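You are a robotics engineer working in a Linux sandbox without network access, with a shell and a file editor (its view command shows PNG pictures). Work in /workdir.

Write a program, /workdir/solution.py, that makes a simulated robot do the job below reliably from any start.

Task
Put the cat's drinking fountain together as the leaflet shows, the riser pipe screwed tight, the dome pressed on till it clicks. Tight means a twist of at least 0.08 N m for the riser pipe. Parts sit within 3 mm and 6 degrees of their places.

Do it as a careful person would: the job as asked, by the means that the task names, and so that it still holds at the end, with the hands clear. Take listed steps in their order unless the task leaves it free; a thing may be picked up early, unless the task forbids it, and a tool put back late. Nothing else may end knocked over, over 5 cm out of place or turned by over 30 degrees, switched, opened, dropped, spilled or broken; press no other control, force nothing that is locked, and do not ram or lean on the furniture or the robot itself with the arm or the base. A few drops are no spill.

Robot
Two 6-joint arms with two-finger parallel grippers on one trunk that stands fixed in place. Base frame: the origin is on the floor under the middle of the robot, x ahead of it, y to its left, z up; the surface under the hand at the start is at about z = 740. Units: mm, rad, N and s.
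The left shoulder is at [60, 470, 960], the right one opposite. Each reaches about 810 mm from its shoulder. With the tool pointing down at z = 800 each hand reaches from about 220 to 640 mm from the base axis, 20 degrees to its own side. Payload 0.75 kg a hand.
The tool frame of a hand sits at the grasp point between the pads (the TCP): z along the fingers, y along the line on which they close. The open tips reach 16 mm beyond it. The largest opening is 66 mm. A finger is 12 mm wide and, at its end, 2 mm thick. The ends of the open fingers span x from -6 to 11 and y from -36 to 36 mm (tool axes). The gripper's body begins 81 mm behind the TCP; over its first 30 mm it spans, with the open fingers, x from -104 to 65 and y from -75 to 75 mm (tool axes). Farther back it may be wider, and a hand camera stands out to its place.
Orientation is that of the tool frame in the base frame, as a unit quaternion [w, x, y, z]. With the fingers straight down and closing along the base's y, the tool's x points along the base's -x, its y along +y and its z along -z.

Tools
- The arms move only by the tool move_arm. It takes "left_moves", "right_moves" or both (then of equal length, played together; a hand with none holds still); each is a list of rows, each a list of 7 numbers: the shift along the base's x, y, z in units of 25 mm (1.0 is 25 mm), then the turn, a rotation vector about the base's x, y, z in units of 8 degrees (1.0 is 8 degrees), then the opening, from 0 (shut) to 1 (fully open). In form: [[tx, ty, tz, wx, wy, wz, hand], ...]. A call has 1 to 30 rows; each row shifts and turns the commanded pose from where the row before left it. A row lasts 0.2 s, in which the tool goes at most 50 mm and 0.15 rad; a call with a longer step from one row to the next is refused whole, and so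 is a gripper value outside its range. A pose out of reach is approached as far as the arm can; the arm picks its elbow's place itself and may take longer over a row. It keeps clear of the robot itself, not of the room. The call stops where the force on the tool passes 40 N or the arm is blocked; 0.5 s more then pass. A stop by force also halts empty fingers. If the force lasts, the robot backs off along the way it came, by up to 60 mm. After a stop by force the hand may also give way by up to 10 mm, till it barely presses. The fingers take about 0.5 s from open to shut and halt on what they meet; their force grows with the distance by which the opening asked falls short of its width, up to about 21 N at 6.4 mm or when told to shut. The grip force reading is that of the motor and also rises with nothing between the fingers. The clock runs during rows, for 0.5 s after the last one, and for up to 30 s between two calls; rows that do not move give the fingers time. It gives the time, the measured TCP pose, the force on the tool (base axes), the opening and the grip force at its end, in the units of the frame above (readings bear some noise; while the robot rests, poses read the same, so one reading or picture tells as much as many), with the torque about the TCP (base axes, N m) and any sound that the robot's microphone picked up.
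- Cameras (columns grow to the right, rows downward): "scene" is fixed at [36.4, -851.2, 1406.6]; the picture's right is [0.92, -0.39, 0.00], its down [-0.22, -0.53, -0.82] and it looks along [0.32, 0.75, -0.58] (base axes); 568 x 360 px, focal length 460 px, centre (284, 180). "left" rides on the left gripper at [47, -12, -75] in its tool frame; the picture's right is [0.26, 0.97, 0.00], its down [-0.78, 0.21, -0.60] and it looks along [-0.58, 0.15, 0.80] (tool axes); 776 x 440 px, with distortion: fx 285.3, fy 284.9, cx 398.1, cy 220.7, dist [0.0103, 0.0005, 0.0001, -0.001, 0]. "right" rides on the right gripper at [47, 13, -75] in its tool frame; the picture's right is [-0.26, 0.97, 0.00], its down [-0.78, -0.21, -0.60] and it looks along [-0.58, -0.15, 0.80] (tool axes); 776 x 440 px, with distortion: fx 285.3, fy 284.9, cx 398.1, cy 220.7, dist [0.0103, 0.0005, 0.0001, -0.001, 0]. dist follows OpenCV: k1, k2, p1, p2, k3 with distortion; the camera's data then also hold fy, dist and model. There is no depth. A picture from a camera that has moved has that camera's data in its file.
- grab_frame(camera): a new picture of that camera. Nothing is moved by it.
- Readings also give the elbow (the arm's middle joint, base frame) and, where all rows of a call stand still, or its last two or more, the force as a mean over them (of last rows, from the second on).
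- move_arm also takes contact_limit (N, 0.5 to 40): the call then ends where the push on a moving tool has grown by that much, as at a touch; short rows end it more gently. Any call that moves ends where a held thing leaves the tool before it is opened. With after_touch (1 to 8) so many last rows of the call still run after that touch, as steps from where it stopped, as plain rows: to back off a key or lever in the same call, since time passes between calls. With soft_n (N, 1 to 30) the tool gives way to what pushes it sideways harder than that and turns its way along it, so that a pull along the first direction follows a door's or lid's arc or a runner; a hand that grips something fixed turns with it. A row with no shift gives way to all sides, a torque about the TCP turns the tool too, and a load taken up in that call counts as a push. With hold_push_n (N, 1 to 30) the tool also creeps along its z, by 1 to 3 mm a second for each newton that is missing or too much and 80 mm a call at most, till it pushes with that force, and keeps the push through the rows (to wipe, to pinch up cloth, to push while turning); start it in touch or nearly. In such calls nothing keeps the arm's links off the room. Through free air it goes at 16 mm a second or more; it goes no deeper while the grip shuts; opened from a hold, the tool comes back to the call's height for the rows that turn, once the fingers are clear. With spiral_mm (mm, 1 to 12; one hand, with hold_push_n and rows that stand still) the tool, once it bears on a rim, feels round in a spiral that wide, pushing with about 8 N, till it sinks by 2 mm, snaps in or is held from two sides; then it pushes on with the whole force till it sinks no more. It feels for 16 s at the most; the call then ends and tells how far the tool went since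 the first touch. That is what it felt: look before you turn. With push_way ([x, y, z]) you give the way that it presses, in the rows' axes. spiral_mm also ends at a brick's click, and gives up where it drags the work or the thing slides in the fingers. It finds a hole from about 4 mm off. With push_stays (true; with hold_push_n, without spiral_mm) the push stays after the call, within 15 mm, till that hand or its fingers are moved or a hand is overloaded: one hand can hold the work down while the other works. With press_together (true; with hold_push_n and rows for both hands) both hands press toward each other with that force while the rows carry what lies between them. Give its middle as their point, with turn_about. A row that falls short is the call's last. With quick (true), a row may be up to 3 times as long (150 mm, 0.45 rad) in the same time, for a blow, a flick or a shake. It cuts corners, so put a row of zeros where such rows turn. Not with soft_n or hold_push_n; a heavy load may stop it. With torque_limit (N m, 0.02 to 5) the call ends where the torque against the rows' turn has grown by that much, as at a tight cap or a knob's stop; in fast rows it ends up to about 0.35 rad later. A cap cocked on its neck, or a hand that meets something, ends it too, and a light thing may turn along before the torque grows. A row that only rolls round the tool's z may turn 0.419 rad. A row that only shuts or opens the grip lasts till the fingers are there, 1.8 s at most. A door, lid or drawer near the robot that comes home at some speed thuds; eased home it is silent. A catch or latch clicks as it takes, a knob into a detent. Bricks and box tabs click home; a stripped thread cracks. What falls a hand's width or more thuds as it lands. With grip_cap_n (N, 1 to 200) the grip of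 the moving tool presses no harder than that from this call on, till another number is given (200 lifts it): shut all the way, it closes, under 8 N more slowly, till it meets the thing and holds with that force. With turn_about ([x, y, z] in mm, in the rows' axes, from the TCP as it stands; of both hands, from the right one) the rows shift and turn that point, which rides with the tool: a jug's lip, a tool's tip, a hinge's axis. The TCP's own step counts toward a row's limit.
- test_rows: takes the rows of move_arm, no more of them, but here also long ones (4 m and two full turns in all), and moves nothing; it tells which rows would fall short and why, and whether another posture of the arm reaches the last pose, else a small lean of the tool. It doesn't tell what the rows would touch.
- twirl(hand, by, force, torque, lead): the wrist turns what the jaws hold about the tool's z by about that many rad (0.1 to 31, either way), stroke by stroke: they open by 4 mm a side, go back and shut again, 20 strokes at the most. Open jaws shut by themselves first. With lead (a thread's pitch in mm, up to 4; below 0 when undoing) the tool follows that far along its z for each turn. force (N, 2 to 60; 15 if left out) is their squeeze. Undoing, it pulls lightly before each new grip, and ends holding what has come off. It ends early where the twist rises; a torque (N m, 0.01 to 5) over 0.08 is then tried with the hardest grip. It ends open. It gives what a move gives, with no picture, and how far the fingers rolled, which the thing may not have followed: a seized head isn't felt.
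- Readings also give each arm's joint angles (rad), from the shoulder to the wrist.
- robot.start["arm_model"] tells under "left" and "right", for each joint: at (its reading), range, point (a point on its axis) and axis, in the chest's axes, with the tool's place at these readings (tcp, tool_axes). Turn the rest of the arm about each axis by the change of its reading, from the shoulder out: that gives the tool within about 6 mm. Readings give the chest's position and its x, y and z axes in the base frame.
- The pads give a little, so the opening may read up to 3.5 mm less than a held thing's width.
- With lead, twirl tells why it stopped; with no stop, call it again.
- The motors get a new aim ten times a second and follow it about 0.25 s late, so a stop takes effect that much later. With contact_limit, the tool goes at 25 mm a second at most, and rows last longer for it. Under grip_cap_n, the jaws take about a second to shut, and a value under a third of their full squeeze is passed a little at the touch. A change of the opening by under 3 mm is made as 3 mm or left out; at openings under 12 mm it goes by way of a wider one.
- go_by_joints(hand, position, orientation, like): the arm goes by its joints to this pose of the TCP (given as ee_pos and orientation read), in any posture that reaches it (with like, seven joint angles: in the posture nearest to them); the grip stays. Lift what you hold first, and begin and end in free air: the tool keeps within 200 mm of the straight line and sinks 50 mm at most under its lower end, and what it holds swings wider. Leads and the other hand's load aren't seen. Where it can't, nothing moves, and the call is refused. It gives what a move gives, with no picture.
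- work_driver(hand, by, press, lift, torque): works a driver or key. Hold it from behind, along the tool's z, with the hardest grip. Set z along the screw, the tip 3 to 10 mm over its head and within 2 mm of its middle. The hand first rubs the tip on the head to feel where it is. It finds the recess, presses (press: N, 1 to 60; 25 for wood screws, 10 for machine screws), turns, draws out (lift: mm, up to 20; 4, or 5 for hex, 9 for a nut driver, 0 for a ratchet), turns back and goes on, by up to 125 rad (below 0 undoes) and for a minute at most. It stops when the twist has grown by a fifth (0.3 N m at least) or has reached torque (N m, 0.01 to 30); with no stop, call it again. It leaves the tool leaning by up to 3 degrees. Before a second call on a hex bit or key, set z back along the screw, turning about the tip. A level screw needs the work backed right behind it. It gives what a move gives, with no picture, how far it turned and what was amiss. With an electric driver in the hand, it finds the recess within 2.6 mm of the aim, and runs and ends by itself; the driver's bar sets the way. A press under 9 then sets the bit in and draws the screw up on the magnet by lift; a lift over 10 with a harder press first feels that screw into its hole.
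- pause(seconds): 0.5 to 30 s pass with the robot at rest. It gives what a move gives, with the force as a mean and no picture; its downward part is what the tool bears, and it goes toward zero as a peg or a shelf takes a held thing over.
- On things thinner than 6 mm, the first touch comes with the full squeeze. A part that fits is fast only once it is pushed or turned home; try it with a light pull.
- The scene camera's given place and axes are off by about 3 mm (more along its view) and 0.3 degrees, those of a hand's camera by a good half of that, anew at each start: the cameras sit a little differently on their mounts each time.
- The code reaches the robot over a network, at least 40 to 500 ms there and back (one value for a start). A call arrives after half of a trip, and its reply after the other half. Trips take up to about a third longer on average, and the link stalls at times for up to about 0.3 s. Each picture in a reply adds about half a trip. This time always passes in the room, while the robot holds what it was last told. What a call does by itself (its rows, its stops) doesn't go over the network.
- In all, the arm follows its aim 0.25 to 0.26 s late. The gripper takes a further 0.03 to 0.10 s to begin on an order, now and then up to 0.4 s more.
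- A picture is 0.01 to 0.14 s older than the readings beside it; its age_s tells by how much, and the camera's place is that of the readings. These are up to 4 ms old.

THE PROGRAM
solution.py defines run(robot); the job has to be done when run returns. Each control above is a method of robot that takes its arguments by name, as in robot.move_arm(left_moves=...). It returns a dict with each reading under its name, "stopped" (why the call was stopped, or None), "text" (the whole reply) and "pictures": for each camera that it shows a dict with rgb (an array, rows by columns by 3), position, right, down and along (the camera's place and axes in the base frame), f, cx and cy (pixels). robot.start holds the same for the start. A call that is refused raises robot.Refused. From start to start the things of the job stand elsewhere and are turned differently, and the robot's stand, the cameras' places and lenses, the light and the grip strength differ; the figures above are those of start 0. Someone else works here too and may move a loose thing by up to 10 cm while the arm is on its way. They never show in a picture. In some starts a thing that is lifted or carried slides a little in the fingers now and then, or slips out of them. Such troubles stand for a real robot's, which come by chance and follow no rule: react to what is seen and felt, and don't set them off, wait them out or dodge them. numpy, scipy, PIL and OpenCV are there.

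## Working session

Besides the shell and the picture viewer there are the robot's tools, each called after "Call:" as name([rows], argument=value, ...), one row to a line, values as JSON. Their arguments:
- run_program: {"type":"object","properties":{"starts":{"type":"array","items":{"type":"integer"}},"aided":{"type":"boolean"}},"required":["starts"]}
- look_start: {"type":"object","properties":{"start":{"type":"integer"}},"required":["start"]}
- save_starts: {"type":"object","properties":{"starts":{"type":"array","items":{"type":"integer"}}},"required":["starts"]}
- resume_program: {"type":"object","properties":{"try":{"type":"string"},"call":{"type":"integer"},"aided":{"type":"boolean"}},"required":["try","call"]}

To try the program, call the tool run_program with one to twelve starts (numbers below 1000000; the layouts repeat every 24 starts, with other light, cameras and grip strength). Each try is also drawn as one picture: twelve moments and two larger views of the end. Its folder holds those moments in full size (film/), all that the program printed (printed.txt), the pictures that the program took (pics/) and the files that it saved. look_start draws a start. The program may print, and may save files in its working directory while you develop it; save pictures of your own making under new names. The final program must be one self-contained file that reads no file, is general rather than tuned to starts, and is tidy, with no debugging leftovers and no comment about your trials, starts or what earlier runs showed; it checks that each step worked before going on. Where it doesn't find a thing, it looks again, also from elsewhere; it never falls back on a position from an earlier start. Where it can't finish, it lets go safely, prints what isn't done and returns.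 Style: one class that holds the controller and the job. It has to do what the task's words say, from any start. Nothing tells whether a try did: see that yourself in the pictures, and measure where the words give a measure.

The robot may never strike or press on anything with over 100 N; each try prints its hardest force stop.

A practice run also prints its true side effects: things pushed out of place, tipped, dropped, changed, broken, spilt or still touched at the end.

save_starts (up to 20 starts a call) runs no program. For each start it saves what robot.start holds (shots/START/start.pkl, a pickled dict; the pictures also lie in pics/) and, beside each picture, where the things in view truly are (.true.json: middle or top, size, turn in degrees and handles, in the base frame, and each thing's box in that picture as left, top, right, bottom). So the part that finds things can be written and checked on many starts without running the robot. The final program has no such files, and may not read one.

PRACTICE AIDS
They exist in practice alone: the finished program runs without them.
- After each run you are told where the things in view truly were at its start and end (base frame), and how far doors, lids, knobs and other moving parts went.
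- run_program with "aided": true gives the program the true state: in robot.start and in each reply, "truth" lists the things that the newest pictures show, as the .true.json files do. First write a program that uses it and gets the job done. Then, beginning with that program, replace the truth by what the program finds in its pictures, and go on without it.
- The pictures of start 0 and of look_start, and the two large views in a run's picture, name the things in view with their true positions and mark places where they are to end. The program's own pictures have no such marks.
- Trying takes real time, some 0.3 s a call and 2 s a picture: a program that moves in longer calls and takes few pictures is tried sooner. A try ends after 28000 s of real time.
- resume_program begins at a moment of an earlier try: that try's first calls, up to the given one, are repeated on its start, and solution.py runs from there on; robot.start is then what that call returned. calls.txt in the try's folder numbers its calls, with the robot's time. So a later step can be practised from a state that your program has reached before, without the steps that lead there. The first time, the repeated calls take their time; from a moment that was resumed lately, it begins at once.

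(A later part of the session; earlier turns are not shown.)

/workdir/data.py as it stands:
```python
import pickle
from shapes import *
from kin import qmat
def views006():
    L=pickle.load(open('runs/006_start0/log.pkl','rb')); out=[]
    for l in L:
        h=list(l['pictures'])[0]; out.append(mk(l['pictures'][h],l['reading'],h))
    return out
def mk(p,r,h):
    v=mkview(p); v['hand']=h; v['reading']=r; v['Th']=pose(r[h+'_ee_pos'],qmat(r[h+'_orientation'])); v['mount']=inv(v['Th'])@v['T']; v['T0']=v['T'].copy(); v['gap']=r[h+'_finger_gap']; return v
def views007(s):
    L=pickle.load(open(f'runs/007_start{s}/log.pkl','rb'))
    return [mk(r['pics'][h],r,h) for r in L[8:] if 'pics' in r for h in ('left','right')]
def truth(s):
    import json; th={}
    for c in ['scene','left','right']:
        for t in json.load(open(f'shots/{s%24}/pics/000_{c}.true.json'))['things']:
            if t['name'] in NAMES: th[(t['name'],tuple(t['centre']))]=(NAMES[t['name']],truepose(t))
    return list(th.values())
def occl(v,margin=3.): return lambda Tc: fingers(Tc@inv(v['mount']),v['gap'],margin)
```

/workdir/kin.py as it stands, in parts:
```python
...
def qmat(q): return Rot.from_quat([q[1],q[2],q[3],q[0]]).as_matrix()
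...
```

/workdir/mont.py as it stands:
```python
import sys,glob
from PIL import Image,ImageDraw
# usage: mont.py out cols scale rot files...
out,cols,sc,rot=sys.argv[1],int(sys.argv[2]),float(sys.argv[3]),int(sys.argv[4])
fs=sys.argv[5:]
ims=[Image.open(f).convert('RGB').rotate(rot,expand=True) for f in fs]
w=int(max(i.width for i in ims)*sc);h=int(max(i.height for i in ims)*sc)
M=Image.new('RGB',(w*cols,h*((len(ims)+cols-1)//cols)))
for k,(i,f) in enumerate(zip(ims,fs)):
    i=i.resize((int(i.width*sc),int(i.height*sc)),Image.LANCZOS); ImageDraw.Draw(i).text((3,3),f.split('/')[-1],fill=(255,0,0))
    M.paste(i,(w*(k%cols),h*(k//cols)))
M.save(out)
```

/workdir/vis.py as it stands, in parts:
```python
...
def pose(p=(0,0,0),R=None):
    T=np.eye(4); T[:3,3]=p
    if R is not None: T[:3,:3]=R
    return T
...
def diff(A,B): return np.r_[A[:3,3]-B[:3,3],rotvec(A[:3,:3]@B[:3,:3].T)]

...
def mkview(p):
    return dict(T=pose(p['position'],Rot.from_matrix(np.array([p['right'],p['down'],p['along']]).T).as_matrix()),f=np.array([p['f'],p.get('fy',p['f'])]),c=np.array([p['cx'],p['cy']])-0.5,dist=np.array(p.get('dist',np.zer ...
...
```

View /workdir/pics/m.png

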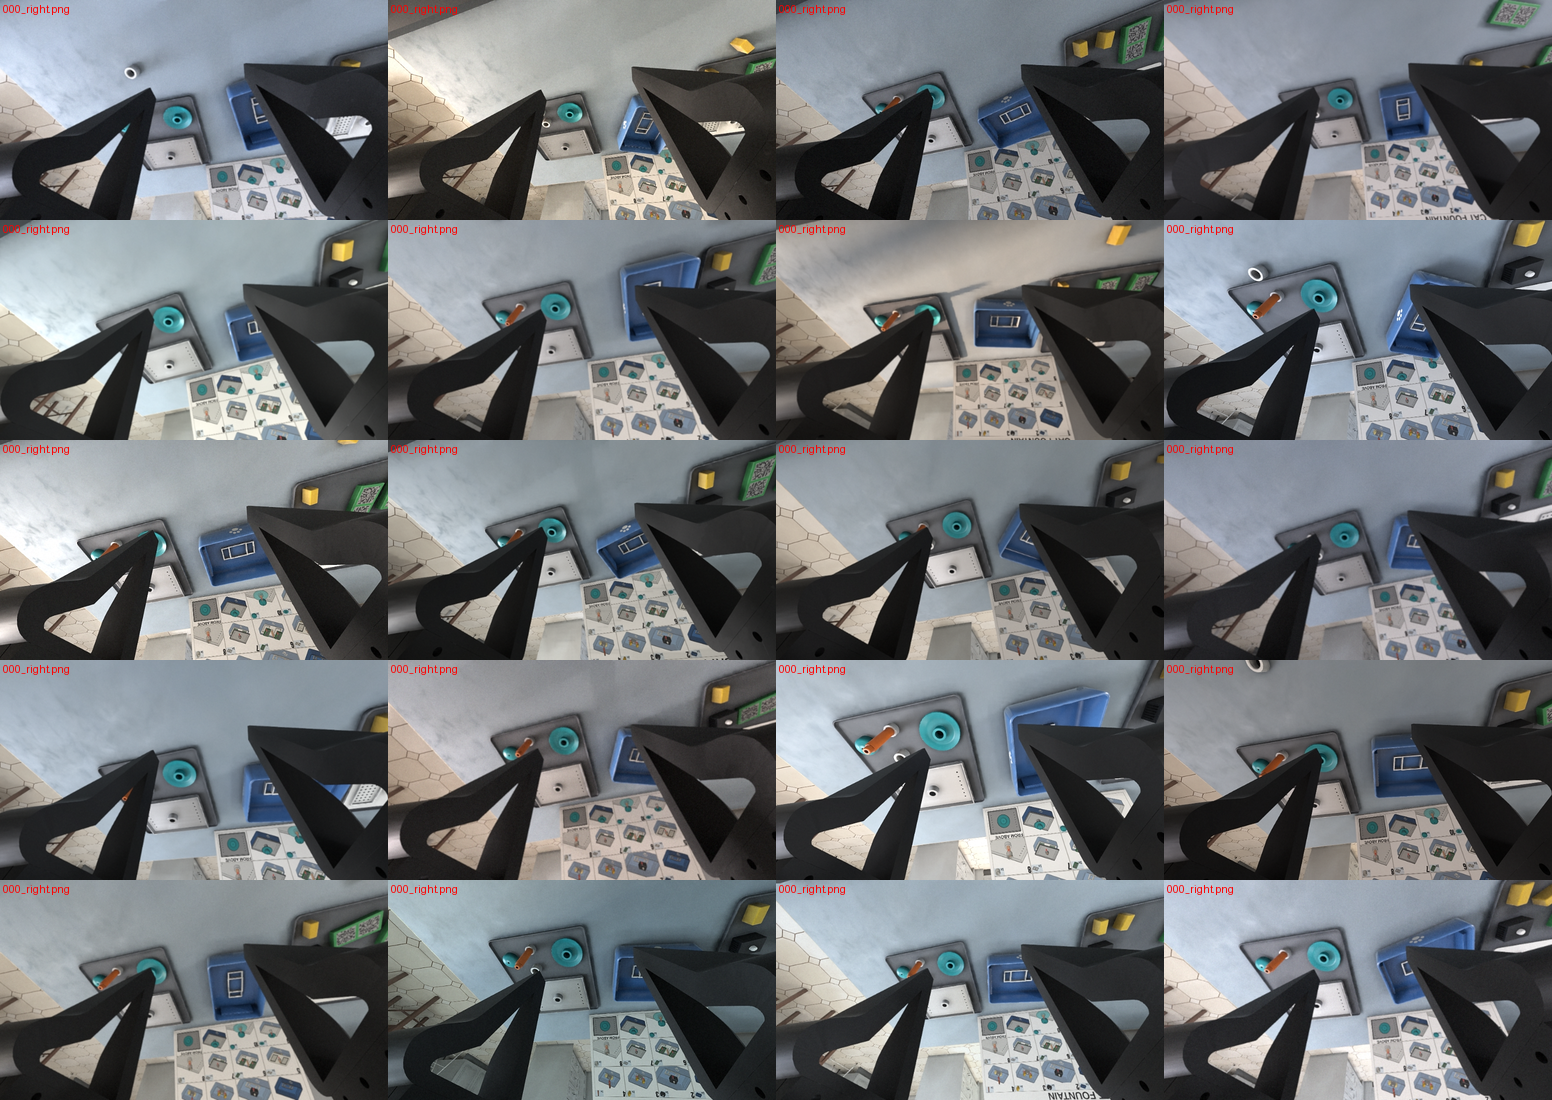

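```bash
cd /workdir; cat > t12.py <<'E'
import pickle
from data import *
np.set_printoptions(precision=2,suppress=True,linewidth=200)
for name,V in (('006',views006()),('007_0',views007(0)),('007_6',views007(6))):
  for h in ('left','right'):
    vs=[v for v in V if v['hand']==h]
    A=np.vstack([np.c_[v['Th'][:3,:3],np.eye(3)] for v in vs]); b=np.concatenate([v['T'][:3,3]-v['Th'][:3,3] for v in vs])
    x=np.linalg.lstsq(A,b,rcond=None)[0]; x3=np.linalg.lstsq(A[:,:3],b,rcond=None)[0]; print(name,h,len(vs),x,(b-A@x).reshape(-1,3).std(0),'|',x3,(b-A[:,:3]@x3).reshape(-1,3).std(0))
    s=int(name[-1]) if '_' in name else 0
    r=pickle.load(open(f'shots/{s}/start.pkl','rb')); T=pose(r[h+'_ee_pos'],qmat(r[h+'_orientation'])); print('   start',(inv(T)@mkview(r['pictures'][h])['T'])[:3,3])
E
OMP_NUM_THREADS=1 python3 t12.py
```

```text
006 left 7 [ 47.03 -12.54 -75.57  -0.4   -0.59  -0.56] [0.08 0.14 0.22] | [ 47.22 -13.1  -75.03] [0.3  0.22 0.22]
   start [ 47.67 -13.18 -75.02]
006 right 15 [ 47.14  12.44 -75.12  -0.65  -0.03   0.17] [0.18 0.2  0.18] | [ 47.64  12.56 -75.37] [0.23 0.3  0.22]
   start [ 47.81  12.48 -75.41]
007_0 left 27 [ 47.3  -12.58 -74.94  -0.31  -0.52  -0.  ] [0.21 0.18 0.2 ] | [ 47.6  -13.06 -74.94] [0.27 0.21 0.2 ]
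   start [ 47.67 -13.18 -75.02]
007_0 right 27 [ 47.27  12.6  -74.92  -0.56  -0.1    0.35] [0.37 0.27 0.25] | [ 47.78  12.48 -75.28] [0.37 0.33 0.26]
   start [ 47.81  12.48 -75.41]
007_6 left 27 [ 47.15 -12.36 -74.79  -0.82  -1.    -0.12] [0.38 0.24 0.28] | [ 47.94 -13.27 -74.69] [0.5  0.37 0.29]
   start [ 48.22 -13.29 -74.85]
007_6 right 27 [ 47.56  12.42 -74.49  -0.67   0.07   0.8 ] [0.39 0.29 0.42] | [ 48.17  12.46 -75.3 ] [0.4  0.38 0.42]
   start [ 48.08  12.13 -75.16]
```

```bash
cd /workdir; ls runs/007_start0/pics | head -30 | tr '\n' ' '; python3 mont.py pics/m.png 2 1 0 $(ls runs/007_start6/pics/*left.png | sed -n '2,5p')
```

```text
000_left.json 000_left.png 000_right.json 000_right.png 000_scene.json 000_scene.png 003_left.json 003_left.png 004_right.json 004_right.png 007_left.json 007_left.png 008_right.json 008_right.png 012_left.json 012_left.png 013_right.json 013_right.png 016_left.json 016_left.png 017_right.json 017_right.png 020_left.json 020_left.png 021_right.json 021_right.png 096_left.json 096_left.png 097_right.json 097_right.png 
```

View /workdir/pics/m.png

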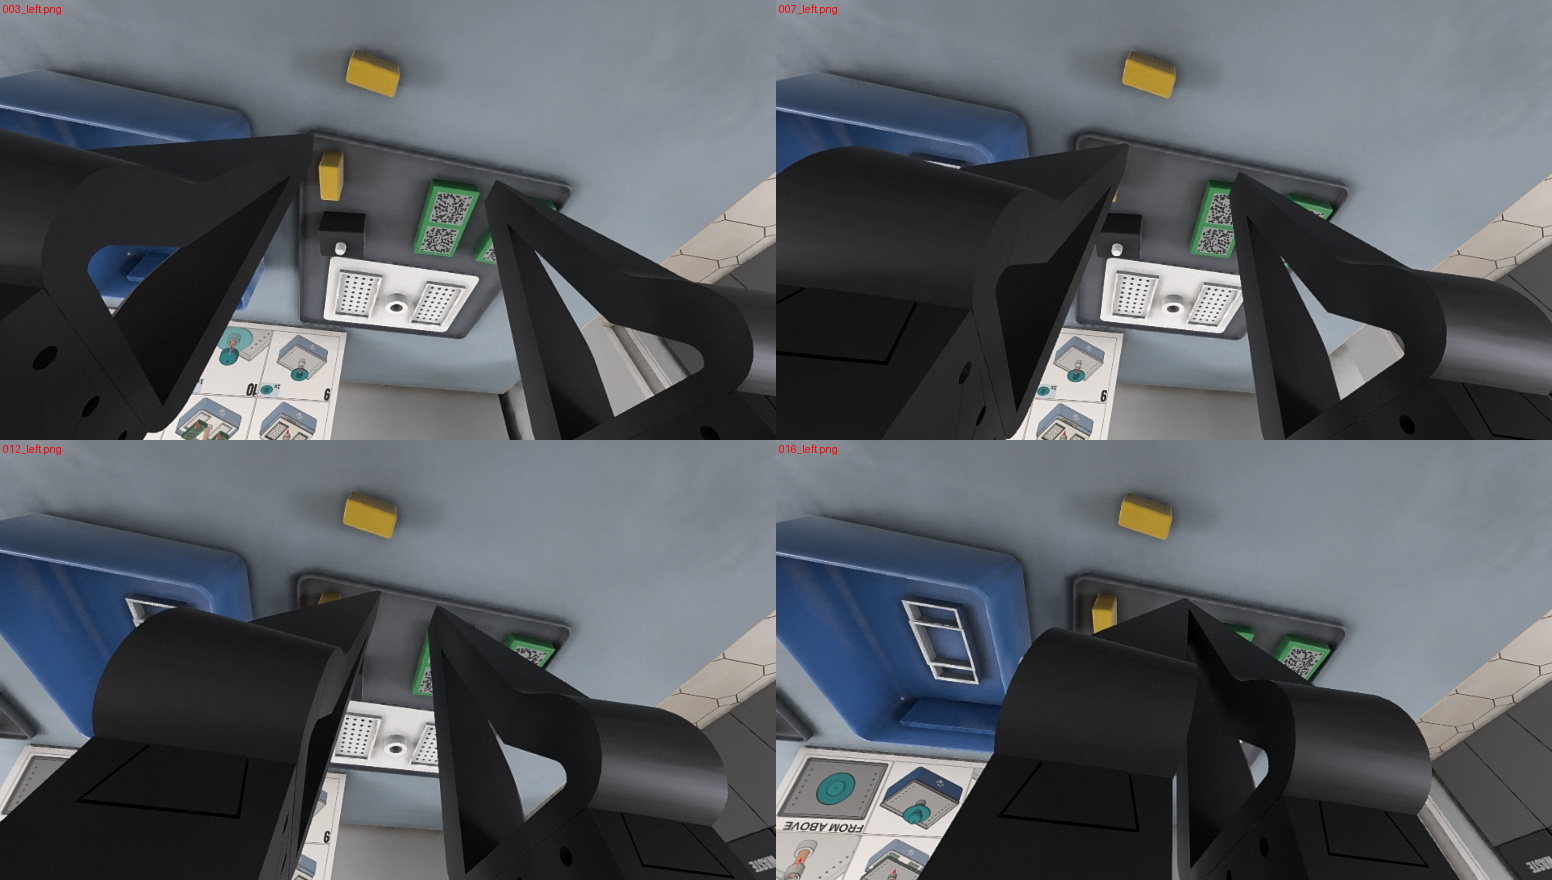

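```bash
cd /workdir
OMP_NUM_THREADS=1 python3 t4.py 2>&1 | grep -A1 " 1 off"; mkdir -p old; mv t?.py t1?.py old/; mkdir -p src
cat > src/a_geometry.py <<'E'
"""Assembles the cat's drinking fountain with two soft arms and their hand cameras.

The arms' readings are off by millimetres and degrees, so the program keeps one Gaussian belief over
the arms' errors and the parts' poses and corrects it with every picture, by fitting outlines of the parts.
"""
from types import SimpleNamespace as Record

import cv2
import numpy as np
from scipy.spatial import ConvexHull
from scipy.spatial.transform import Rotation

HANDS = ('left', 'right')
SIDE = {'left': 1, 'right': -1}
TABLE = 740.
FULL_OPENING = 66.
TIP = 16.


# ---------------------------------------------------------------------------------------------- poses

def rot(vector):
    return Rotation.from_rotvec(vector).as_matrix()


def rotvec(matrix):
    return Rotation.from_matrix(matrix).as_rotvec()


def rot_y(a):
    return np.array([[np.cos(a), 0, np.sin(a)], [0, 1, 0], [-np.sin(a), 0, np.cos(a)]])


def rot_z(a):
    return np.array([[np.cos(a), -np.sin(a), 0], [np.sin(a), np.cos(a), 0], [0, 0, 1]])


def pose(position=(0, 0, 0), rotation=np.eye(3)):
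    T = np.eye(4)
    T[:3, :3], T[:3, 3] = rotation, position
    return T


def upright(x, y, z, yaw=0.):
    return pose((x, y, z), rot_z(yaw))


def pointing_down(position, yaw=0., lean=0.):
    """A tool pose whose camera looks along yaw; lean swings the fingers that way."""
    return pose(position, rot_z(yaw) @ rot_y(np.pi - lean))


def inverse(T):
    return pose(-T[:3, :3].T @ T[:3, 3], T[:3, :3].T)


def transform(T, points):
    return np.asarray(points, float) @ T[:3, :3].T + T[:3, 3]


def nudged(T, twist):
    """T shifted, and turned about its own origin."""
    return pose(T[:3, 3] + twist[:3], rot(twist[3:]) @ T[:3, :3])


def difference(A, B):
    """The twist that takes B to A."""
    return np.r_[A[:3, 3] - B[:3, 3], rotvec(A[:3, :3] @ B[:3, :3].T)]


def raised(T, height):
    return pose((0, 0, height)) @ T


def yaw_of(T):
    return np.arctan2(T[1, 0], T[0, 0])


def tilt_of(T):
    return np.arccos(np.clip(T[2, 2], -1, 1))


def carry_over(lever):
    """Maps a twist to the same motion told at a point that far away."""
    x, y, z = lever
    M = np.eye(6)
    M[:3, 3:] = [[0, z, -y], [-z, 0, x], [y, -x, 0]]
    return M


def in_axes(T):
    return np.kron(np.eye(2), T[:3, :3])


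# ----------------------------------------------------------------------------------------------- arms

UPPER_ARM, FOREARM, HAND = np.array([59.55, 0, 300.]), 300., 199.8
JOINT_SIGNS = {'left': np.array([-1, 1, 1, -1, 1, -1.]), 'right': np.ones(6)}
JOINT_LOW = np.array([-2.9, -1.7, .62, -1.5, .3, -2.9])
JOINT_HIGH = np.array([2.9, 1.15, 2.7, 1.5, 2.1, 2.9])
SAG = np.array([0, 2.3, 1.8, 7, 7, 0]) / 1000               # rad per N m of weight
COMPLIANCE = np.array([9, 9.5, 10, 7, 25, 73]) / 1000       # rad per N m in the force readings
SLACK = np.array([4.5, 12, 9, 2.7, 2.4, 6.5]) / 1000        # lead of the command at which a joint slips
USUAL_LOAD = np.array([0, 7.5, 3.8, 0, 0, 0])


def shoulder(hand):
    return np.array([60., 470. * SIDE[hand], 960.])


def chain(hand, q):
    """The tool's pose, the joints' axes and a point on each axis."""
    R1 = rot_z(q[0])
    R2 = R1 @ rot_y(q[1])
    R3 = R2 @ rot_y(q[2])
    R4 = R3 @ rot_z(q[3])
    R5 = R4 @ rot_y(q[4])
    elbow = shoulder(hand) + R2 @ UPPER_ARM
    wrist = elbow + R3[:, 2] * FOREARM
    axes = np.array([R1[:, 2], R1[:, 1], R2[:, 1], R3[:, 2], R4[:, 1], R5[:, 2]])
    points = np.array([shoulder(hand), shoulder(hand), elbow, wrist, wrist, wrist])
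    return pose(wrist + R5[:, 2] * HAND, R5 @ rot_z(q[5])), axes, points


def forward(hand, q):
    return chain(hand, q)[0]


def jacobian(hand, q):
    T, axes, points = chain(hand, q)
    return np.vstack([np.cross(axes, T[:3, 3] - points).T, axes.T])


def solve_joints(hand, T):
    """Joint angles with the elbow up; out of reach, the arm is stretched toward the pose."""
    d = T[:3, 3] - T[:3, 2] * HAND - shoulder(hand)
    upper, crook = np.linalg.norm(UPPER_ARM), np.arctan2(UPPER_ARM[0], UPPER_ARM[2])
    bend = np.arccos(np.clip((d @ d - upper ** 2 - FOREARM ** 2) / (2 * upper * FOREARM), -1, 1))
    waist = np.arctan2(d[1], d[0])
    pitch = np.arctan2(np.hypot(*d[:2]), d[2]) - np.arctan2(FOREARM * np.sin(bend), upper + FOREARM * np.cos(bend))
    M = (rot_z(waist) @ rot_y(pitch + bend)).T @ T[:3, :3]
    return np.array([waist, pitch - crook, bend + crook,
                     np.arctan2(M[1, 2], M[0, 2]), tilt_of(M), np.arctan2(M[2, 1], -M[2, 0])])


def weight_torque(hand, q):
    """What the arm's own weight puts on each joint, in N m."""
    T, axes, points = chain(hand, q)
    masses = ((.8, .3 * points[0] + .7 * points[2], 2), (.85, .45 * points[2] + .55 * points[3], 4),
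              (.9, transform(T, (-10, 0, 85 - HAND)), 6))
    torque = np.zeros(6)
    for mass, centre, carriers in masses:
        lever = centre - points
        torque += .0098 * mass * (lever[:, 0] * axes[:, 1] - lever[:, 1] * axes[:, 0]) * (np.arange(6) < carriers)
    return torque
E
cat > src/m_motion.py <<'E'
    # ------------------------------------------------------------------------------------------ motion

    def take_readings(self, reply):
        self.reply = reply
        for hand, arm in self.arms.items():
            q = np.array(reply[hand + '_joint angles'])[[0, 1, 3, 4, 5, 6]] * JOINT_SIGNS[hand]
            J, miss = jacobian(hand, q)[:3], reply[hand + '_ee_pos'] - forward(hand, q)[:3, 3]
            arm.read = q + J.T @ np.linalg.solve(J @ J.T + 1e4 * np.eye(3), miss)
            arm.gap = reply[hand + '_finger_gap']
            self.note_joints(hand, arm.read + arm.read_bias)

    def find_aim(self, hand):
        """Tells from the motors' torque where the robot holds the command, which some calls move."""
        arm = self.arms[hand]
        _, axes, points = chain(hand, arm.q)
        torque = (np.cross(axes, points[3] - points) @ self.reply[hand + '_contact_force'] / 1000
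                  + axes @ self.reply[hand + '_wrist_torque'])
        arm.aim = forward(hand, arm.q - SAG * weight_torque(hand, arm.q) - COMPLIANCE * torque)
        arm.lead[:, 0] = 0
        arm.lead_cov[:, 0, :] = arm.lead_cov[:, :, 0] = 0
        arm.lead_cov[:, 0, 0] = .004 ** 2

    def drive(self, hand, path, free=True, **options):
        """Plays joint waypoints, each led by what its joints need to overcome weight and friction."""
        arm = self.arms[hand]
        start = arm.q.copy()
        steps = np.diff(np.vstack([start, path]), axis=0)
        ways = np.clip(steps / 1e-4, -1, 1)
        rows = []
        for q, way in zip(np.vstack([start, path]), np.vstack([ways[:1], ways])):
            aim = forward(hand, q - SAG * weight_torque(hand, q) + arm.lead[:, 0] + way * arm.lead[:, 1])
            twist = difference(aim, arm.aim)
            parts = int(max(np.linalg.norm(twist[:3]) / 49, np.linalg.norm(twist[3:]) / .148)) + 1
            rows += [[*(twist[:3] / 25 / parts), *(np.degrees(twist[3:]) / 8 / parts), arm.opening / FULL_OPENING]] * parts
            arm.aim = aim
        for first in range(0, len(rows), 30):
            self.take_readings(self.robot.move_arm(**{hand + '_moves': rows[first:first + 30]}, **options))
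            if self.reply['stopped'] or 'out of reach' in self.reply['text']:
                self.find_aim(hand)
                return False
        if free:
            self.learn_lead(hand, ways[-1], path[-1] - arm.q, arm.q - start)
        return True

    def learn_lead(self, hand, way, miss, moved):
        """Filters each joint's steady offset and its slack from how far it ended short."""
        arm = self.arms[hand]
        arm.lead_cov += np.diag([1, .1]) * (.0005 ** 2 + .002 ** 2 * np.linalg.norm(moved))
        for j in range(6):
            slipped = np.sign(way[j] if abs(way[j]) == 1 else moved[j] * (abs(moved[j]) > .002))
            if slipped:
                h = np.array([1, slipped])
                gain = arm.lead_cov[j] @ h / (h @ arm.lead_cov[j] @ h + .001 ** 2 + (.01 * moved[j]) ** 2)
                arm.lead[j] += gain * np.clip(miss[j] + (way[j] - slipped) * arm.lead[j, 1], -.01, .01)
                arm.lead_cov[j] -= np.outer(gain, h @ arm.lead_cov[j])
        arm.lead[:, 1] = np.clip(arm.lead[:, 1], .4 * SLACK, 2 * SLACK)

    def line(self, hand, start, goal, step):
        """Joint waypoints of a straight move that eases out and keeps the wrist's roll within its range."""
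        rolls = [self.joints_for(hand, T)[5] for T in (start, goal)]
        ends = [T @ pose(rotation=rot_z(-roll)) for T, roll in zip((start, goal), rolls)]
        twist, roll = difference(ends[1], ends[0]), rolls[1] - rolls[0]
        turn = np.linalg.norm(twist[3:] + roll * goal[:3, 2])
        count = int(max(np.linalg.norm(twist[:3]) / step, turn / min(.13, step / 150))) + 1
        shares = np.r_[np.arange(1, count), count - .5, count - .2, count] / count
        return [self.joints_for(hand, nudged(ends[0], s * twist) @ pose(rotation=rot_z(rolls[0] + s * roll))) for s in shares]

    def move(self, hand, *goals, step=35., **options):
        """Takes the true tool through these poses; step is the way per row."""
        path = []
        for start, goal in zip((self.tool(hand),) + goals, goals):
            path += self.line(hand, start, goal, step)
        return self.drive(hand, path, **options)
E
cat > src/k_class.py <<'E'
class Fountain:
    def __init__(self, robot):
        self.robot = robot
        self.arms = {hand: Record(q=None, read_bias=np.zeros(6), opening=FULL_OPENING, lead=np.c_[np.zeros(6), SLACK],
                                  lead_cov=np.array([np.diag([0, (.25 * s) ** 2]) for s in SLACK])) for hand in HANDS}
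        self.take_readings(robot.start)
        for hand in HANDS:
            self.find_aim(hand)

    def note_joints(self, hand, q):
        self.arms[hand].q = q

    def tool(self, hand):
        return forward(hand, self.arms[hand].q)

    def joints_for(self, hand, T):
        return solve_joints(hand, T)

E
cat > dev1.py <<'E'

import pickle, time
np.set_printoptions(precision=1,suppress=True,linewidth=200)
def run(robot):
    f=Fountain(robot); log=[]; t0=time.time()
    def mv(h,T,**k):
        f.move(h,T,**k); e=difference(f.tool(h),T)
        print(h,T[:3,3],'err',e[:3],e[3:]*1000,'lead',f.arms[h].lead.T*1000 .real if 0 else (f.arms[h].lead.T*1000).round(1).tolist(),f.reply['stopped'],f.reply['clock'],round(time.time()-t0))
    def pic(h):
        r=robot.grab_frame(camera=h); log.append(dict(hand=h,pic=r['pictures'][h],reply={k:v for k,v in f.reply.items() if k!='pictures'},truth=r.get('truth')))
    for h in HANDS:
        s=SIDE[h]; y=-.26*s
        mv(h,pointing_down((230,270*s,1000),y,-.25)); pic(h)
        f.arms[h].opening=0
        for x,l in ((240,0),(370,0),(490,0),(530,.17)):
            mv(h,pointing_down((x,270*s,1000),y,l)); pic(h)
        mv(h,pointing_down((330,270*s,1000),y,0))
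    for h in HANDS:
        s=SIDE[h]
        mv(h,pointing_down((400,90*s,950),-.5*s,.1)); pic(h)
        f.arms[h].opening=66
        p=np.array([300,20*s,860.])
        for d in ((0,0,0),(0,0,0),(0,0,-20),(0,0,-8),(1,0,0),(0,1,0),(-1,-1,0),(0,0,-3),(.5,.5,-2),(0,0,10)):
            p=p+d; mv(h,pointing_down(p,-1.*s,0),step=35 if np.linalg.norm(d)==0 else 6)
        pic(h)
        mv(h,pointing_down((330,270*s,1000),0,0))
    pickle.dump(log,open('log.pkl','wb'))
E
cat src/a_geometry.py src/k_class.py src/m_motion.py dev1.py > solution.py
```

```text
0 left 27 1 off [ 23.5 -10.2   0.6 -62.   -8.2 -22.5] mount [ 0.1  3.  -1.2  3.8  0.6 -0.4] flex [-0.   0.7  1.4  4.6  1.7  0.1] play [0. 0. 0. 0. 0. 0.] 
      rms [0.4 0.5 0.5 2.1 1.4 0.8 0.4 0.2 0.5] med [0.3 0.3 0.4 1.3 1.2 0.6 0.3 0.1 0.2]
--
0 right 27 1 off [ -3.4 -26.6   8.2  18.3 -38.2 -47.7] mount [ 1.4  0.1  1.7 -0.7 -3.3 -0.1] flex [ 0.   1.1  3.3  4.5 -6.5 -0. ] play [0. 0. 0. 0. 0. 0.] 
      rms [1.2 1.8 0.8 5.2 3.8 1.8 0.5 1.  0.6] med [0.7 1.  0.3 1.4 2.4 0.4 0.3 0.7 0.4]
--
6 left 27 1 off [-24.4   3.8  -8.2  68.7   2.1 -21.4] mount [ 1.  -2.6 -1.7  1.8  1.1  0.1] flex [ 0.   0.1 -0.   6.4  2.8  0. ] play [0. 0. 0. 0. 0. 0.] 
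      rms [0.5 0.4 0.3 1.6 1.9 1.2 0.5 0.4 0.3] med [0.4 0.3 0.2 1.  1.2 0.8 0.2 0.2 0.2]
--
6 right 26 1 off [  8.5 -12.2   1.  -16.3 -27.2 -15.4] mount [ 0.9 -0.6  1.3 -0.1 -0.8  0.1] flex [-0.   0.2  3.5  1.3 -6.5 -0. ] play [0. 0. 0. 0. 0. 0.] 
      rms [ 7.5  2.2  3.4  9.4 23.   2.2  4.1  0.8  2.5] med [0.3 0.9 0.5 2.  1.6 0.7 0.2 0.5 0.2]
```

Call:
run_program(starts=[1,7], aided=true)

```text
start 1: the program ran to its end; ended at 74 s after 50 calls; force stops 0; side effects: none; picture: runs/008_start1/film.png
truly, at the start (base frame, mm): fountain basin middle [538.0, -28.0, 771.0], turned -173.0 degrees; water pump middle [535.0, 174.0, 764.0], turned -82.0 degrees; foam block middle [323.0, 194.0, 755.0], turned -2.0 degrees; foam block middle [467.0, 157.0, 759.0], turned -84.0 degrees; filter deck middle [653.0, 257.0, 752.0], turned -90.0 degrees; carbon filter middle [502.0, 350.0, 751.0], turned -93.0 degrees; carbon filter middle [502.0, 273.0, 751.0], turned -87.0 degrees; drinking dish middle [660.0, -343.0, 757.0], turned -92.0 degrees; spacer middle [353.0, -323.0, 751.0], turned 94.0 degrees; cascade saucer middle [511.0, -265.0, 753.0], turned -92.0 degrees; riser pipe middle [483.0, -358.0, 791.0], turned -92.0 degrees; bubbler dome middle [502.0, -429.0, 755.0], turned -92.0 degrees; filter tray middle [585.0, 257.0, 745.0], turned -90.0 degrees; dish tray middle [596.0, -340.0, 749.0], turned -92.0 degrees
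truly, at the end (base frame, mm): fountain basin middle [538.0, -28.0, 771.0], turned -173.0 degrees; water pump middle [535.0, 174.0, 764.0], turned -82.0 degrees; foam block middle [323.0, 194.0, 755.0], turned -2.0 degrees; foam block middle [467.0, 157.0, 759.0], turned -84.0 degrees; filter deck middle [653.0, 257.0, 752.0], turned -90.0 degrees; drinking dish middle [660.0, -343.0, 757.0], turned -92.0 degrees; spacer middle [353.0, -323.0, 751.0], turned 94.0 degrees; cascade saucer middle [511.0, -265.0, 753.0], turned -92.0 degrees; riser pipe middle [483.0, -358.0, 791.0], turned -92.0 degrees; bubbler dome middle [502.0, -429.0, 755.0], turned -92.0 degrees; filter tray middle [585.0, 257.0, 745.0], turned -90.0 degrees; dish tray middle [596.0, -340.0, 749.0], turned -92.0 degrees
r [ 0.5 -0.1 -0.3] [ 1.   2.4 -1.7] lead [[0.1, -2.9, -1.4, -3.0, -0.1, -0.4], [6.5, 12.5, 5.5, 1.9, 1.0, 4.2]] None 42.7 46
left [300.  20. 829.] err [ 0.2 -0.5  1.6] [ 0.1  2.2 -0.4] lead [[-0.1, -2.9, 0.8, -2.3, -2.7, -1.1], [6.6, 12.5, 6.4, 2.2, 2.0, 4.4]] None 44.2 47
left [300.5  20.5 827. ] err [-0.2 -0.5  0.2] [-2.9 -1.5 -0.2] lead [[0.2, -2.4, 0.2, -2.3, -1.4, -0.9], [6.8, 12.7, 6.2, 2.2, 1.6, 4.4]] None 45.7 48
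left [300.5  20.5 837. ] err [ 0.6  0.8 -2.1] [ 4.2  1.8 -1.1] lead [[-1.0, -4.4, 0.7, -2.3, -1.8, -2.9], [6.4, 13.5, 6.1, 2.2, 1.5, 3.6]] None 47.4 50
left [ 330.  270. 1000.] err [-1.4 -1.   1.1] [-3.9 -2.4 -0.1] lead [[-0.2, -3.9, 0.3, 0.2, -1.1, -2.4], [6.5, 13.5, 6.0, 1.8, 1.5, 3.5]] None 50.7 54
right [400. -90. 950.] err [ 0.  -1.1  0.4] [-3.1  0.1  0.2] lead [[0.7, -0.2, -1.3, 2.1, -2.6, 3.8], [5.5, 10.0, 9.4, 2.2, 3.7, 3.4]] None 53.2 56
right [300. -20. 860.] err [0.3 1.7 2. ] [ 8.6 -2.  -5.8] lead [[0.6, 1.6, 0.1, 0.7, -0.7, 2.6], [5.5, 10.3, 9.0, 1.6, 2.7, 3.5]] None 55.8 59
right [300. -20. 860.] err [-1.  -0.9 -1. ] [-4.4  4.8  1.1] lead [[0.6, 0.9, -0.7, -0.3, -2.4, 3.8], [5.5, 10.1, 8.3, 2.3, 1.8, 3.4]] None 57.3 60
right [300. -20. 840.] err [-0.2  0.6  0.8] [ 1.6  1.6 -0. ] lead [[0.6, 0.9, 0.4, -1.3, -3.3, 3.8], [5.5, 10.1, 8.8, 2.6, 2.3, 3.4]] None 59.4 62
right [300. -20. 832.] err [ 0.3  0.9 -0.2] [ 1.1  1.6 -0.5] lead [[0.6, -0.4, 2.4, -2.1, -4.0, 3.8], [5.5, 10.0, 9.4, 2.8, 2.6, 3.4]] None 61.0 63
right [301. -20. 832.] err [ 0.2 -0.6 -1.7] [-1.3 -1.4  2.8] lead [[0.8, -1.1, 1.1, -1.4, -2.2, 5.0], [5.4, 10.6, 9.2, 2.6, 2.2, 3.2]] None 62.5 65
right [301. -19. 832.] err [1.2 0.4 0.2] [ 0.6 -2.4  2.8] lead [[1.2, -1.7, 2.7, -0.5, -2.5, 6.5], [5.8, 10.3, 8.1, 3.1, 2.0, 4.4]] None 64.0 66
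right [300. -20. 832.] err [-0.4 -0.7 -2.9] [-4.6  0.2 -8.5] lead [[0.9, -3.5, 1.9, 0.3, -1.5, 2.9], [5.6, 11.3, 7.8, 3.4, 1.7, 2.6]] None 65.6 67
right [300. -20. 829.] err [-0.3 -0.5 -0.1] [-1.7 -1.3 -6.5] lead [[0.6, -3.5, 0.3, 1.0, -1.3, -0.3], [5.8, 11.3, 7.4, 3.6, 1.6, 4.4]] None 67.1 69
right [300.5 -19.5 827. ] err [0.3 0.7 1.3] [ 0.7 -2.1 -5.2] lead [[0.3, -3.2, 1.8, 1.6, -2.3, -2.6], [5.9, 11.3, 6.7, 3.7, 1.8, 5.2]] None 68.6 70
right [300.5 -19.5 837. ] err [-0.2  0.3 -1.7] [-0.1  0.4  5.8] lead [[0.3, -4.5, 1.7, 1.5, -1.0, -0.6], [5.9, 11.9, 6.7, 3.7, 2.4, 4.7]] None 70.3 72
right [ 330. -270. 1000.] err [-0.6 -0.1  1. ] [ 0.1 -0.6  4.6] lead [[0.1, -4.3, 1.7, 1.5, -2.2, -0.0], [5.9, 11.8, 6.7, 3.7, 2.2, 4.8]] None 73.7 75

start 7: the program ran to its end; ended at 70 s after 50 calls; force stops 0; side effects: none; picture: runs/008_start7/film.png
truly, at the start (base frame, mm): fountain basin middle [506.0, -53.0, 771.0], turned -100.0 degrees; water pump middle [485.0, 124.0, 764.0], turned -82.0 degrees; foam block middle [308.0, 199.0, 755.0], turned -94.0 degrees; foam block middle [417.0, 107.0, 759.0], turned -84.0 degrees; filter deck middle [603.0, 207.0, 752.0], turned -90.0 degrees; carbon filter middle [452.0, 300.0, 751.0], turned -93.0 degrees; carbon filter middle [452.0, 223.0, 751.0], turned -87.0 degrees; drinking dish middle [600.0, -373.0, 757.0], turned -90.0 degrees; spacer middle [483.0, -403.0, 755.0], turned -90.0 degrees; cascade saucer middle [448.0, -301.0, 753.0], turned -90.0 degrees; riser pipe middle [423.0, -395.0, 791.0], turned -90.0 degrees; bubbler dome middle [445.0, -465.0, 755.0], turned -90.0 degrees; filter tray middle [535.0, 207.0, 745.0], turned -90.0 degrees
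truly, at the end (base frame, mm): fountain basin middle [506.0, -53.0, 771.0], turned -100.0 degrees; water pump middle [485.0, 124.0, 764.0], turned -82.0 degrees; foam block middle [417.0, 107.0, 759.0], turned -84.0 degrees; filter deck middle [603.0, 207.0, 752.0], turned -90.0 degrees; carbon filter middle [452.0, 300.0, 751.0], turned -93.0 degrees; carbon filter middle [452.0, 223.0, 751.0], turned -87.0 degrees; drinking dish middle [600.0, -373.0, 757.0], turned -90.0 degrees; spacer middle [483.0, -403.0, 755.0], turned -90.0 degrees; cascade saucer middle [448.0, -301.0, 753.0], turned -90.0 degrees; riser pipe middle [423.0, -395.0, 791.0], turned -90.0 degrees; bubbler dome middle [445.0, -465.0, 755.0], turned -90.0 degrees; filter tray middle [535.0, 207.0, 745.0], turned -90.0 degrees; dish tray middle [535.0, -373.0, 749.0], turned -90.0 degrees
832.] err [-1.   1.1 -1. ] [5.  5.  0.2] lead [[0.1, 1.1, -0.0, 1.8, -0.6, -1.3], [5.0, 10.6, 5.2, 1.5, 1.0, 3.9]] None 40.2 43
left [300.  20. 829.] err [-0.4  1.6 -1.8] [ 9.6  3.3 -1.4] lead [[0.1, -0.4, 0.4, 1.2, -3.2, -1.6], [5.0, 9.8, 5.3, 1.3, 2.0, 4.0]] None 41.6 44
left [300.5  20.5 827. ] err [ 1.1 -1.  -0.9] [-5.1 -2.9  0.3] lead [[-0.4, -1.2, 0.6, 1.1, -0.5, -1.6], [4.9, 10.1, 5.3, 1.3, 1.3, 4.0]] None 43.0 46
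left [300.5  20.5 837. ] err [-0.4  0.8 -2.7] [1.1 0.4 2.4] lead [[-0.4, -1.9, -2.3, 1.1, 2.5, 0.5], [4.9, 10.3, 6.7, 1.3, 2.4, 3.6]] None 44.6 47
left [ 330.  270. 1000.] err [1.2 2.1 0.8] [-0.8  1.7 -2.1] lead [[-2.1, -1.8, -2.0, 1.1, 0.7, -1.0], [4.8, 10.3, 6.7, 1.3, 2.2, 3.7]] None 48.0 51
right [400. -90. 950.] err [-2.8 -2.4 -0.8] [-8.   3.9  1.1] lead [[0.2, 1.0, 1.5, -1.7, -0.6, 4.3], [4.5, 9.3, 6.4, 2.0, 4.4, 5.3]] None 50.4 53
right [300. -20. 860.] err [-1.2  2.   0.1] [ 0.4 -2.5 -0.7] lead [[-1.7, -0.8, 5.9, -0.5, -1.3, 2.9], [4.2, 8.9, 5.7, 2.5, 4.7, 5.5]] None 52.8 56
right [300. -20. 860.] err [-1.5  0.  -3. ] [-0.6  2.7 -0.2] lead [[-2.7, -2.3, 3.1, -1.4, 1.8, 2.1], [4.7, 10.0, 3.6, 2.2, 3.4, 5.6]] None 54.2 57
right [300. -20. 840.] err [ 1.4 -0.3  2.5] [ 2.8 -1.8  1.4] lead [[-1.6, -0.3, 3.4, -1.3, 1.1, 4.8], [4.3, 11.3, 3.8, 2.1, 3.6, 5.3]] None 56.0 59
right [300. -20. 832.] err [ 0.5 -1.2 -0.8] [-2.1  1.1 -3.1] lead [[-0.7, -0.3, 2.3, -1.3, 1.3, 4.2], [5.0, 11.3, 3.6, 2.1, 3.6, 4.9]] None 57.6 60
right [301. -20. 832.] err [-1.4 -2.4 -0.9] [-8.1  6.3  0.9] lead [[-0.7, 0.1, -0.0, -1.3, -1.4, 5.0], [5.0, 11.4, 5.0, 2.1, 1.7, 4.4]] None 59.1 61
right [301. -19. 832.] err [0.6 1.  0.2] [ 3.2 -5.1 -3.5] lead [[-1.2, 0.1, 0.3, 0.4, 0.3, 2.7], [4.8, 11.4, 4.9, 1.7, 1.0, 3.2]] None 60.5 62
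right [300. -20. 832.] err [-0.4 -0.4 -0.9] [-0.2  0.5  0.8] lead [[-1.2, 0.2, -1.2, 0.2, 1.5, 3.0], [4.8, 11.4, 4.2, 1.6, 1.6, 3.1]] None 61.9 64
right [300. -20. 829.] err [ 0.4 -0.6  1.3] [ 0.5  2.7 -1.6] lead [[1.4, 1.1, -1.3, -1.8, 0.3, 3.7], [3.7, 11.8, 4.3, 1.1, 2.1, 3.4]] None 63.3 65
right [300.5 -19.5 827. ] err [-0.1  0.9  1.1] [ 2.7 -1.6 -4.4] lead [[1.0, 1.6, -0.7, -1.7, 0.4, 1.7], [3.5, 11.9, 4.1, 1.1, 2.0, 2.8]] None 64.7 66
right [300.5 -19.5 837. ] err [-0.7 -1.4 -2.2] [-11.8   3.9  -1.9] lead [[0.7, -1.0, 0.7, -0.4, -3.4, 0.2], [3.6, 13.0, 3.9, 1.1, 1.0, 3.4]] None 66.3 68
right [ 330. -270. 1000.] err [-0.1  3.   2.5] [ 1.6 -2.9  8.3] lead [[-0.9, -1.2, 2.3, -0.0, -6.2, 0.2], [3.8, 13.1, 4.1, 1.1, 1.0, 3.4]] None 69.5 71
```

```bash
cd /workdir; cut -c1-200 runs/008_start7/printed.txt | head -40
cat > dev1.py <<'E'

import pickle, time
np.set_printoptions(precision=1,suppress=True,linewidth=200)
def run(robot):
    f=Fountain(robot); log=[]; t0=time.time(); h='right'; a=f.arms[h]
    f.move(h,pointing_down((300,-20,860),1.,0))
    def rec(tag):
        log.append(dict(tag=tag,aim=a.aim.copy(),q=a.q.copy(),reply={k:v for k,v in f.reply.items() if k!='pictures'}))
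    def cmd(c,n=1):
        T=forward(h,c); tw=difference(T,a.aim)/n; a.aim=T
        f.take_readings(robot.move_arm(right_moves=[[*(tw[:3]/25),*(np.degrees(tw[3:])/8),1]]*n))
    c=solve_joints(h,a.aim); rec('start')
    for k in range(2): cmd(c); rec('hold')
    for j,st in ((4,2),(3,2),(0,3),(2,5),(5,3)):
        for s in [1]*5+[-1]*8+[1]*3:
            c[j]+=s*st/1000; cmd(c); rec(j)
    for k in range(4):
        c[4]+=.02*(-1)**k; c[3]+=.02*(-1)**k; cmd(c); rec('jump'); cmd(c); rec('hold')
    pickle.dump(log,open('log.pkl','wb'))
E
cat src/a_geometry.py src/k_class.py src/m_motion.py dev1.py > solution.py
```

```text
left [ 230.  270. 1000.] err [ 0.3 -1.3 -0.2] [-3.4  1.3 -0.6] lead [[0.2, -1.1, 0.8, 2.7, 1.7, -0.7], [4.5, 12.5, 9.2, 2.6, 2.5, 6.4]] None 2.4 2
left [ 240.  270. 1000.] err [0.5 0.5 1. ] [ 1.6 -5.7  5.4] lead [[1.0, 0.5, 1.4, -0.2, 1.3, 4.7], [4.1, 11.9, 9.4, 1.6, 2.6, 4.6]] None 4.2 4
left [ 370.  270. 1000.] err [-0.5 -0.6  0.2] [ 2.9  5.2 -2.7] lead [[1.6, -0.8, 3.2, 0.1, -3.9, 4.4], [4.3, 10.8, 8.1, 1.6, 1.6, 4.4]] None 6.4 7
left [ 490.  270. 1000.] err [-1.1  1.5 -0.9] [-1.9  0.3  0.4] lead [[0.1, 1.1, 1.1, 0.1, -0.1, 3.1], [4.0, 11.9, 9.2, 1.6, 2.0, 4.0]] None 8.6 10
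left [ 530.  270. 1000.] err [ 0.9  0.  -2. ] [ 0.8  5.7 -3.7] lead [[-1.0, -3.4, 4.9, 1.8, -1.8, -0.3], [3.8, 9.8, 7.5, 2.1, 2.9, 3.1]] None 10.5 12
left [ 330.  270. 1000.] err [-1.2  1.1  0.8] [-3.9 -2.7  1.1] lead [[-1.5, -1.6, 4.0, 2.8, 0.4, -0.5], [4.0, 8.9, 7.1, 1.8, 3.3, 3.2]] None 13.1 15
right [ 230. -270. 1000.] err [-1.1 -1.6  0.8] [6.1 1.4 3.1] lead [[2.8, 3.8, -1.5, -3.2, -0.2, 3.1], [4.3, 10.3, 8.6, 2.6, 2.4, 6.0]] None 15.5 17
right [ 240. -270. 1000.] err [-0.3  0.4 -0.4] [-4.6 -0.4  4.1] lead [[-0.3, 2.1, -0.7, -1.3, -0.9, 2.4], [3.4, 10.9, 8.8, 1.9, 2.5, 5.8]] None 17.3 19
right [ 370. -270. 1000.] err [ 0.8  0.9 -1.3] [-4.9  1.8  5.2] lead [[-1.2, -0.7, 0.9, 0.9, -2.1, 3.1], [3.7, 8.6, 7.6, 2.5, 2.1, 5.4]] None 19.5 22
right [ 490. -270. 1000.] err [-0.5  0.2  0.7] [ 3.9 -2.2 -1. ] lead [[-1.0, 0.6, -0.0, -1.0, -0.1, 2.7], [3.7, 9.3, 8.1, 2.2, 2.4, 5.5]] None 21.7 25
right [ 530. -270. 1000.] err [-0.2  0.5  1.1] [0.2 2.4 3.8] lead [[-1.3, -0.1, 3.7, -1.9, -3.0, 4.9], [3.8, 9.0, 6.4, 2.8, 3.7, 5.0]] None 23.5 27
right [ 330. -270. 1000.] err [ 0.8 -1.2 -1.4] [ 2.   0.6 -5.4] lead [[1.1, -0.2, 3.1, -3.3, 0.8, 5.1], [4.7, 9.0, 6.1, 2.5, 4.5, 5.1]] None 26.0 30
left [400.  90. 950.] err [-0.1  2.2  0.3] [2.4 2.8 2.4] lead [[-2.9, -0.9, 3.1, 3.2, -1.3, -1.1], [4.3, 9.0, 7.2, 1.9, 3.1, 3.1]] None 28.5 32
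left [300.  20. 860.] err [-0.2 -0.8 -0. ] [-5.  -2.7 -1.9] lead [[-2.5, 0.2, 0.6, 3.2, 2.3, -1.2], [4.3, 9.2, 7.6, 1.9, 1.2, 3.1]] None 30.9 35
left [300.  20. 860.] err [-0.4 -0.4  0. ] [ 2.4  1.2 -1.9] lead [[-1.9, -1.3, 2.8, 3.2, 0.1, -1.7], [4.6, 9.0, 7.3, 1.9, 1.0, 3.3]] None 32.3 36
left [300.  20. 840.] err [-1.   1.2  0.7] [ 5.2  2.6 -1.6] lead [[-1.9, -0.2, 2.0, 3.2, -2.6, -1.7], [4.6, 9.1, 6.6, 1.9, 2.5, 3.3]] None 34.3 38
left [300.  20. 832.] err [-0.2  0.3  0.7] [-5.3 -2.6 -0.7] lead [[-1.9, 2.5, -1.4, 3.2, 0.7, -1.7], [4.6, 9.4, 4.8, 1.9, 1.3, 3.3]] None 35.9 39
left [301.  20. 832.] err [ 0.1 -0.1  0.2] [ 1.8 -3.9 -2.6] lead [[-1.0, 2.5, -1.1, -0.0, 0.5, -1.2], [4.8, 9.4, 4.7, 1.1, 1.2, 3.6]] None 37.4 41
left [301.  21. 832.] err [-1.1 -1.6 -0.3] [-2.6  0.9 -0.8] lead [[0.1, 1.5, -0.0, 1.0, 1.0, -0.9], [5.0, 10.3, 5.2, 1.1, 1.0, 3.7]] None 38.8 42
left [300.  20. 832.] err [-1.   1.1 -1. ] [5.  5.  0.2] lead [[0.1, 1.1, -0.0, 1.8, -0.6, -1.3], [5.0, 10.6, 5.2, 1.5, 1.0, 3.9]] None 40.2 43
left [300.  20. 829.] err [-0.4  1.6 -1.8] [ 9.6  3.3 -1.4] lead [[0.1, -0.4, 0.4, 1.2, -3.2, -1.6], [5.0, 9.8, 5.3, 1.3, 2.0, 4.0]] None 41.6 44
left [300.5  20.5 827. ] err [ 1.1 -1.  -0.9] [-5.1 -2.9  0.3] lead [[-0.4, -1.2, 0.6, 1.1, -0.5, -1.6], [4.9, 10.1, 5.3, 1.3, 1.3, 4.0]] None 43.0 46
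left [300.5  20.5 837. ] err [-0.4  0.8 -2.7] [1.1 0.4 2.4] lead [[-0.4, -1.9, -2.3, 1.1, 2.5, 0.5], [4.9, 10.3, 6.7, 1.3, 2.4, 3.6]] None 44.6 47
left [ 330.  270. 1000.] err [1.2 2.1 0.8] [-0.8  1.7 -2.1] lead [[-2.1, -1.8, -2.0, 1.1, 0.7, -1.0], [4.8, 10.3, 6.7, 1.3, 2.2, 3.7]] None 48.0 51
right [400. -90. 950.] err [-2.8 -2.4 -0.8] [-8.   3.9  1.1] lead [[0.2, 1.0, 1.5, -1.7, -0.6, 4.3], [4.5, 9.3, 6.4, 2.0, 4.4, 5.3]] None 50.4 53
right [300. -20. 860.] err [-1.2  2.   0.1] [ 0.4 -2.5 -0.7] lead [[-1.7, -0.8, 5.9, -0.5, -1.3, 2.9], [4.2, 8.9, 5.7, 2.5, 4.7, 5.5]] None 52.8 56
right [300. -20. 860.] err [-1.5  0.  -3. ] [-0.6  2.7 -0.2] lead [[-2.7, -2.3, 3.1, -1.4, 1.8, 2.1], [4.7, 10.0, 3.6, 2.2, 3.4, 5.6]] None 54.2 57
right [300. -20. 840.] err [ 1.4 -0.3  2.5] [ 2.8 -1.8  1.4] lead [[-1.6, -0.3, 3.4, -1.3, 1.1, 4.8], [4.3, 11.3, 3.8, 2.1, 3.6, 5.3]] None 56.0 59
right [300. -20. 832.] err [ 0.5 -1.2 -0.8] [-2.1  1.1 -3.1] lead [[-0.7, -0.3, 2.3, -1.3, 1.3, 4.2], [5.0, 11.3, 3.6, 2.1, 3.6, 4.9]] None 57.6 60
right [301. -20. 832.] err [-1.4 -2.4 -0.9] [-8.1  6.3  0.9] lead [[-0.7, 0.1, -0.0, -1.3, -1.4, 5.0], [5.0, 11.4, 5.0, 2.1, 1.7, 4.4]] None 59.1 61
right [301. -19. 832.] err [0.6 1.  0.2] [ 3.2 -5.1 -3.5] lead [[-1.2, 0.1, 0.3, 0.4, 0.3, 2.7], [4.8, 11.4, 4.9, 1.7, 1.0, 3.2]] None 60.5 62
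right [300. -20. 832.] err [-0.4 -0.4 -0.9] [-0.2  0.5  0.8] lead [[-1.2, 0.2, -1.2, 0.2, 1.5, 3.0], [4.8, 11.4, 4.2, 1.6, 1.6, 3.1]] None 61.9 64
right [300. -20. 829.] err [ 0.4 -0.6  1.3] [ 0.5  2.7 -1.6] lead [[1.4, 1.1, -1.3, -1.8, 0.3, 3.7], [3.7, 11.8, 4.3, 1.1, 2.1, 3.4]] None 63.3 65
right [300.5 -19.5 827. ] err [-0.1  0.9  1.1] [ 2.7 -1.6 -4.4] lead [[1.0, 1.6, -0.7, -1.7, 0.4, 1.7], [3.5, 11.9, 4.1, 1.1, 2.0, 2.8]] None 64.7 66
right [300.5 -19.5 837. ] err [-0.7 -1.4 -2.2] [-11.8   3.9  -1.9] lead [[0.7, -1.0, 0.7, -0.4, -3.4, 0.2], [3.6, 13.0, 3.9, 1.1, 1.0, 3.4]] None 66.3 68
right [ 330. -270. 1000.] err [-0.1  3.   2.5] [ 1.6 -2.9  8.3] lead [[-0.9, -1.2, 2.3, -0.0, -6.2, 0.2], [3.8, 13.1, 4.1, 1.1, 1.0, 3.4]] None 69.5 71
```

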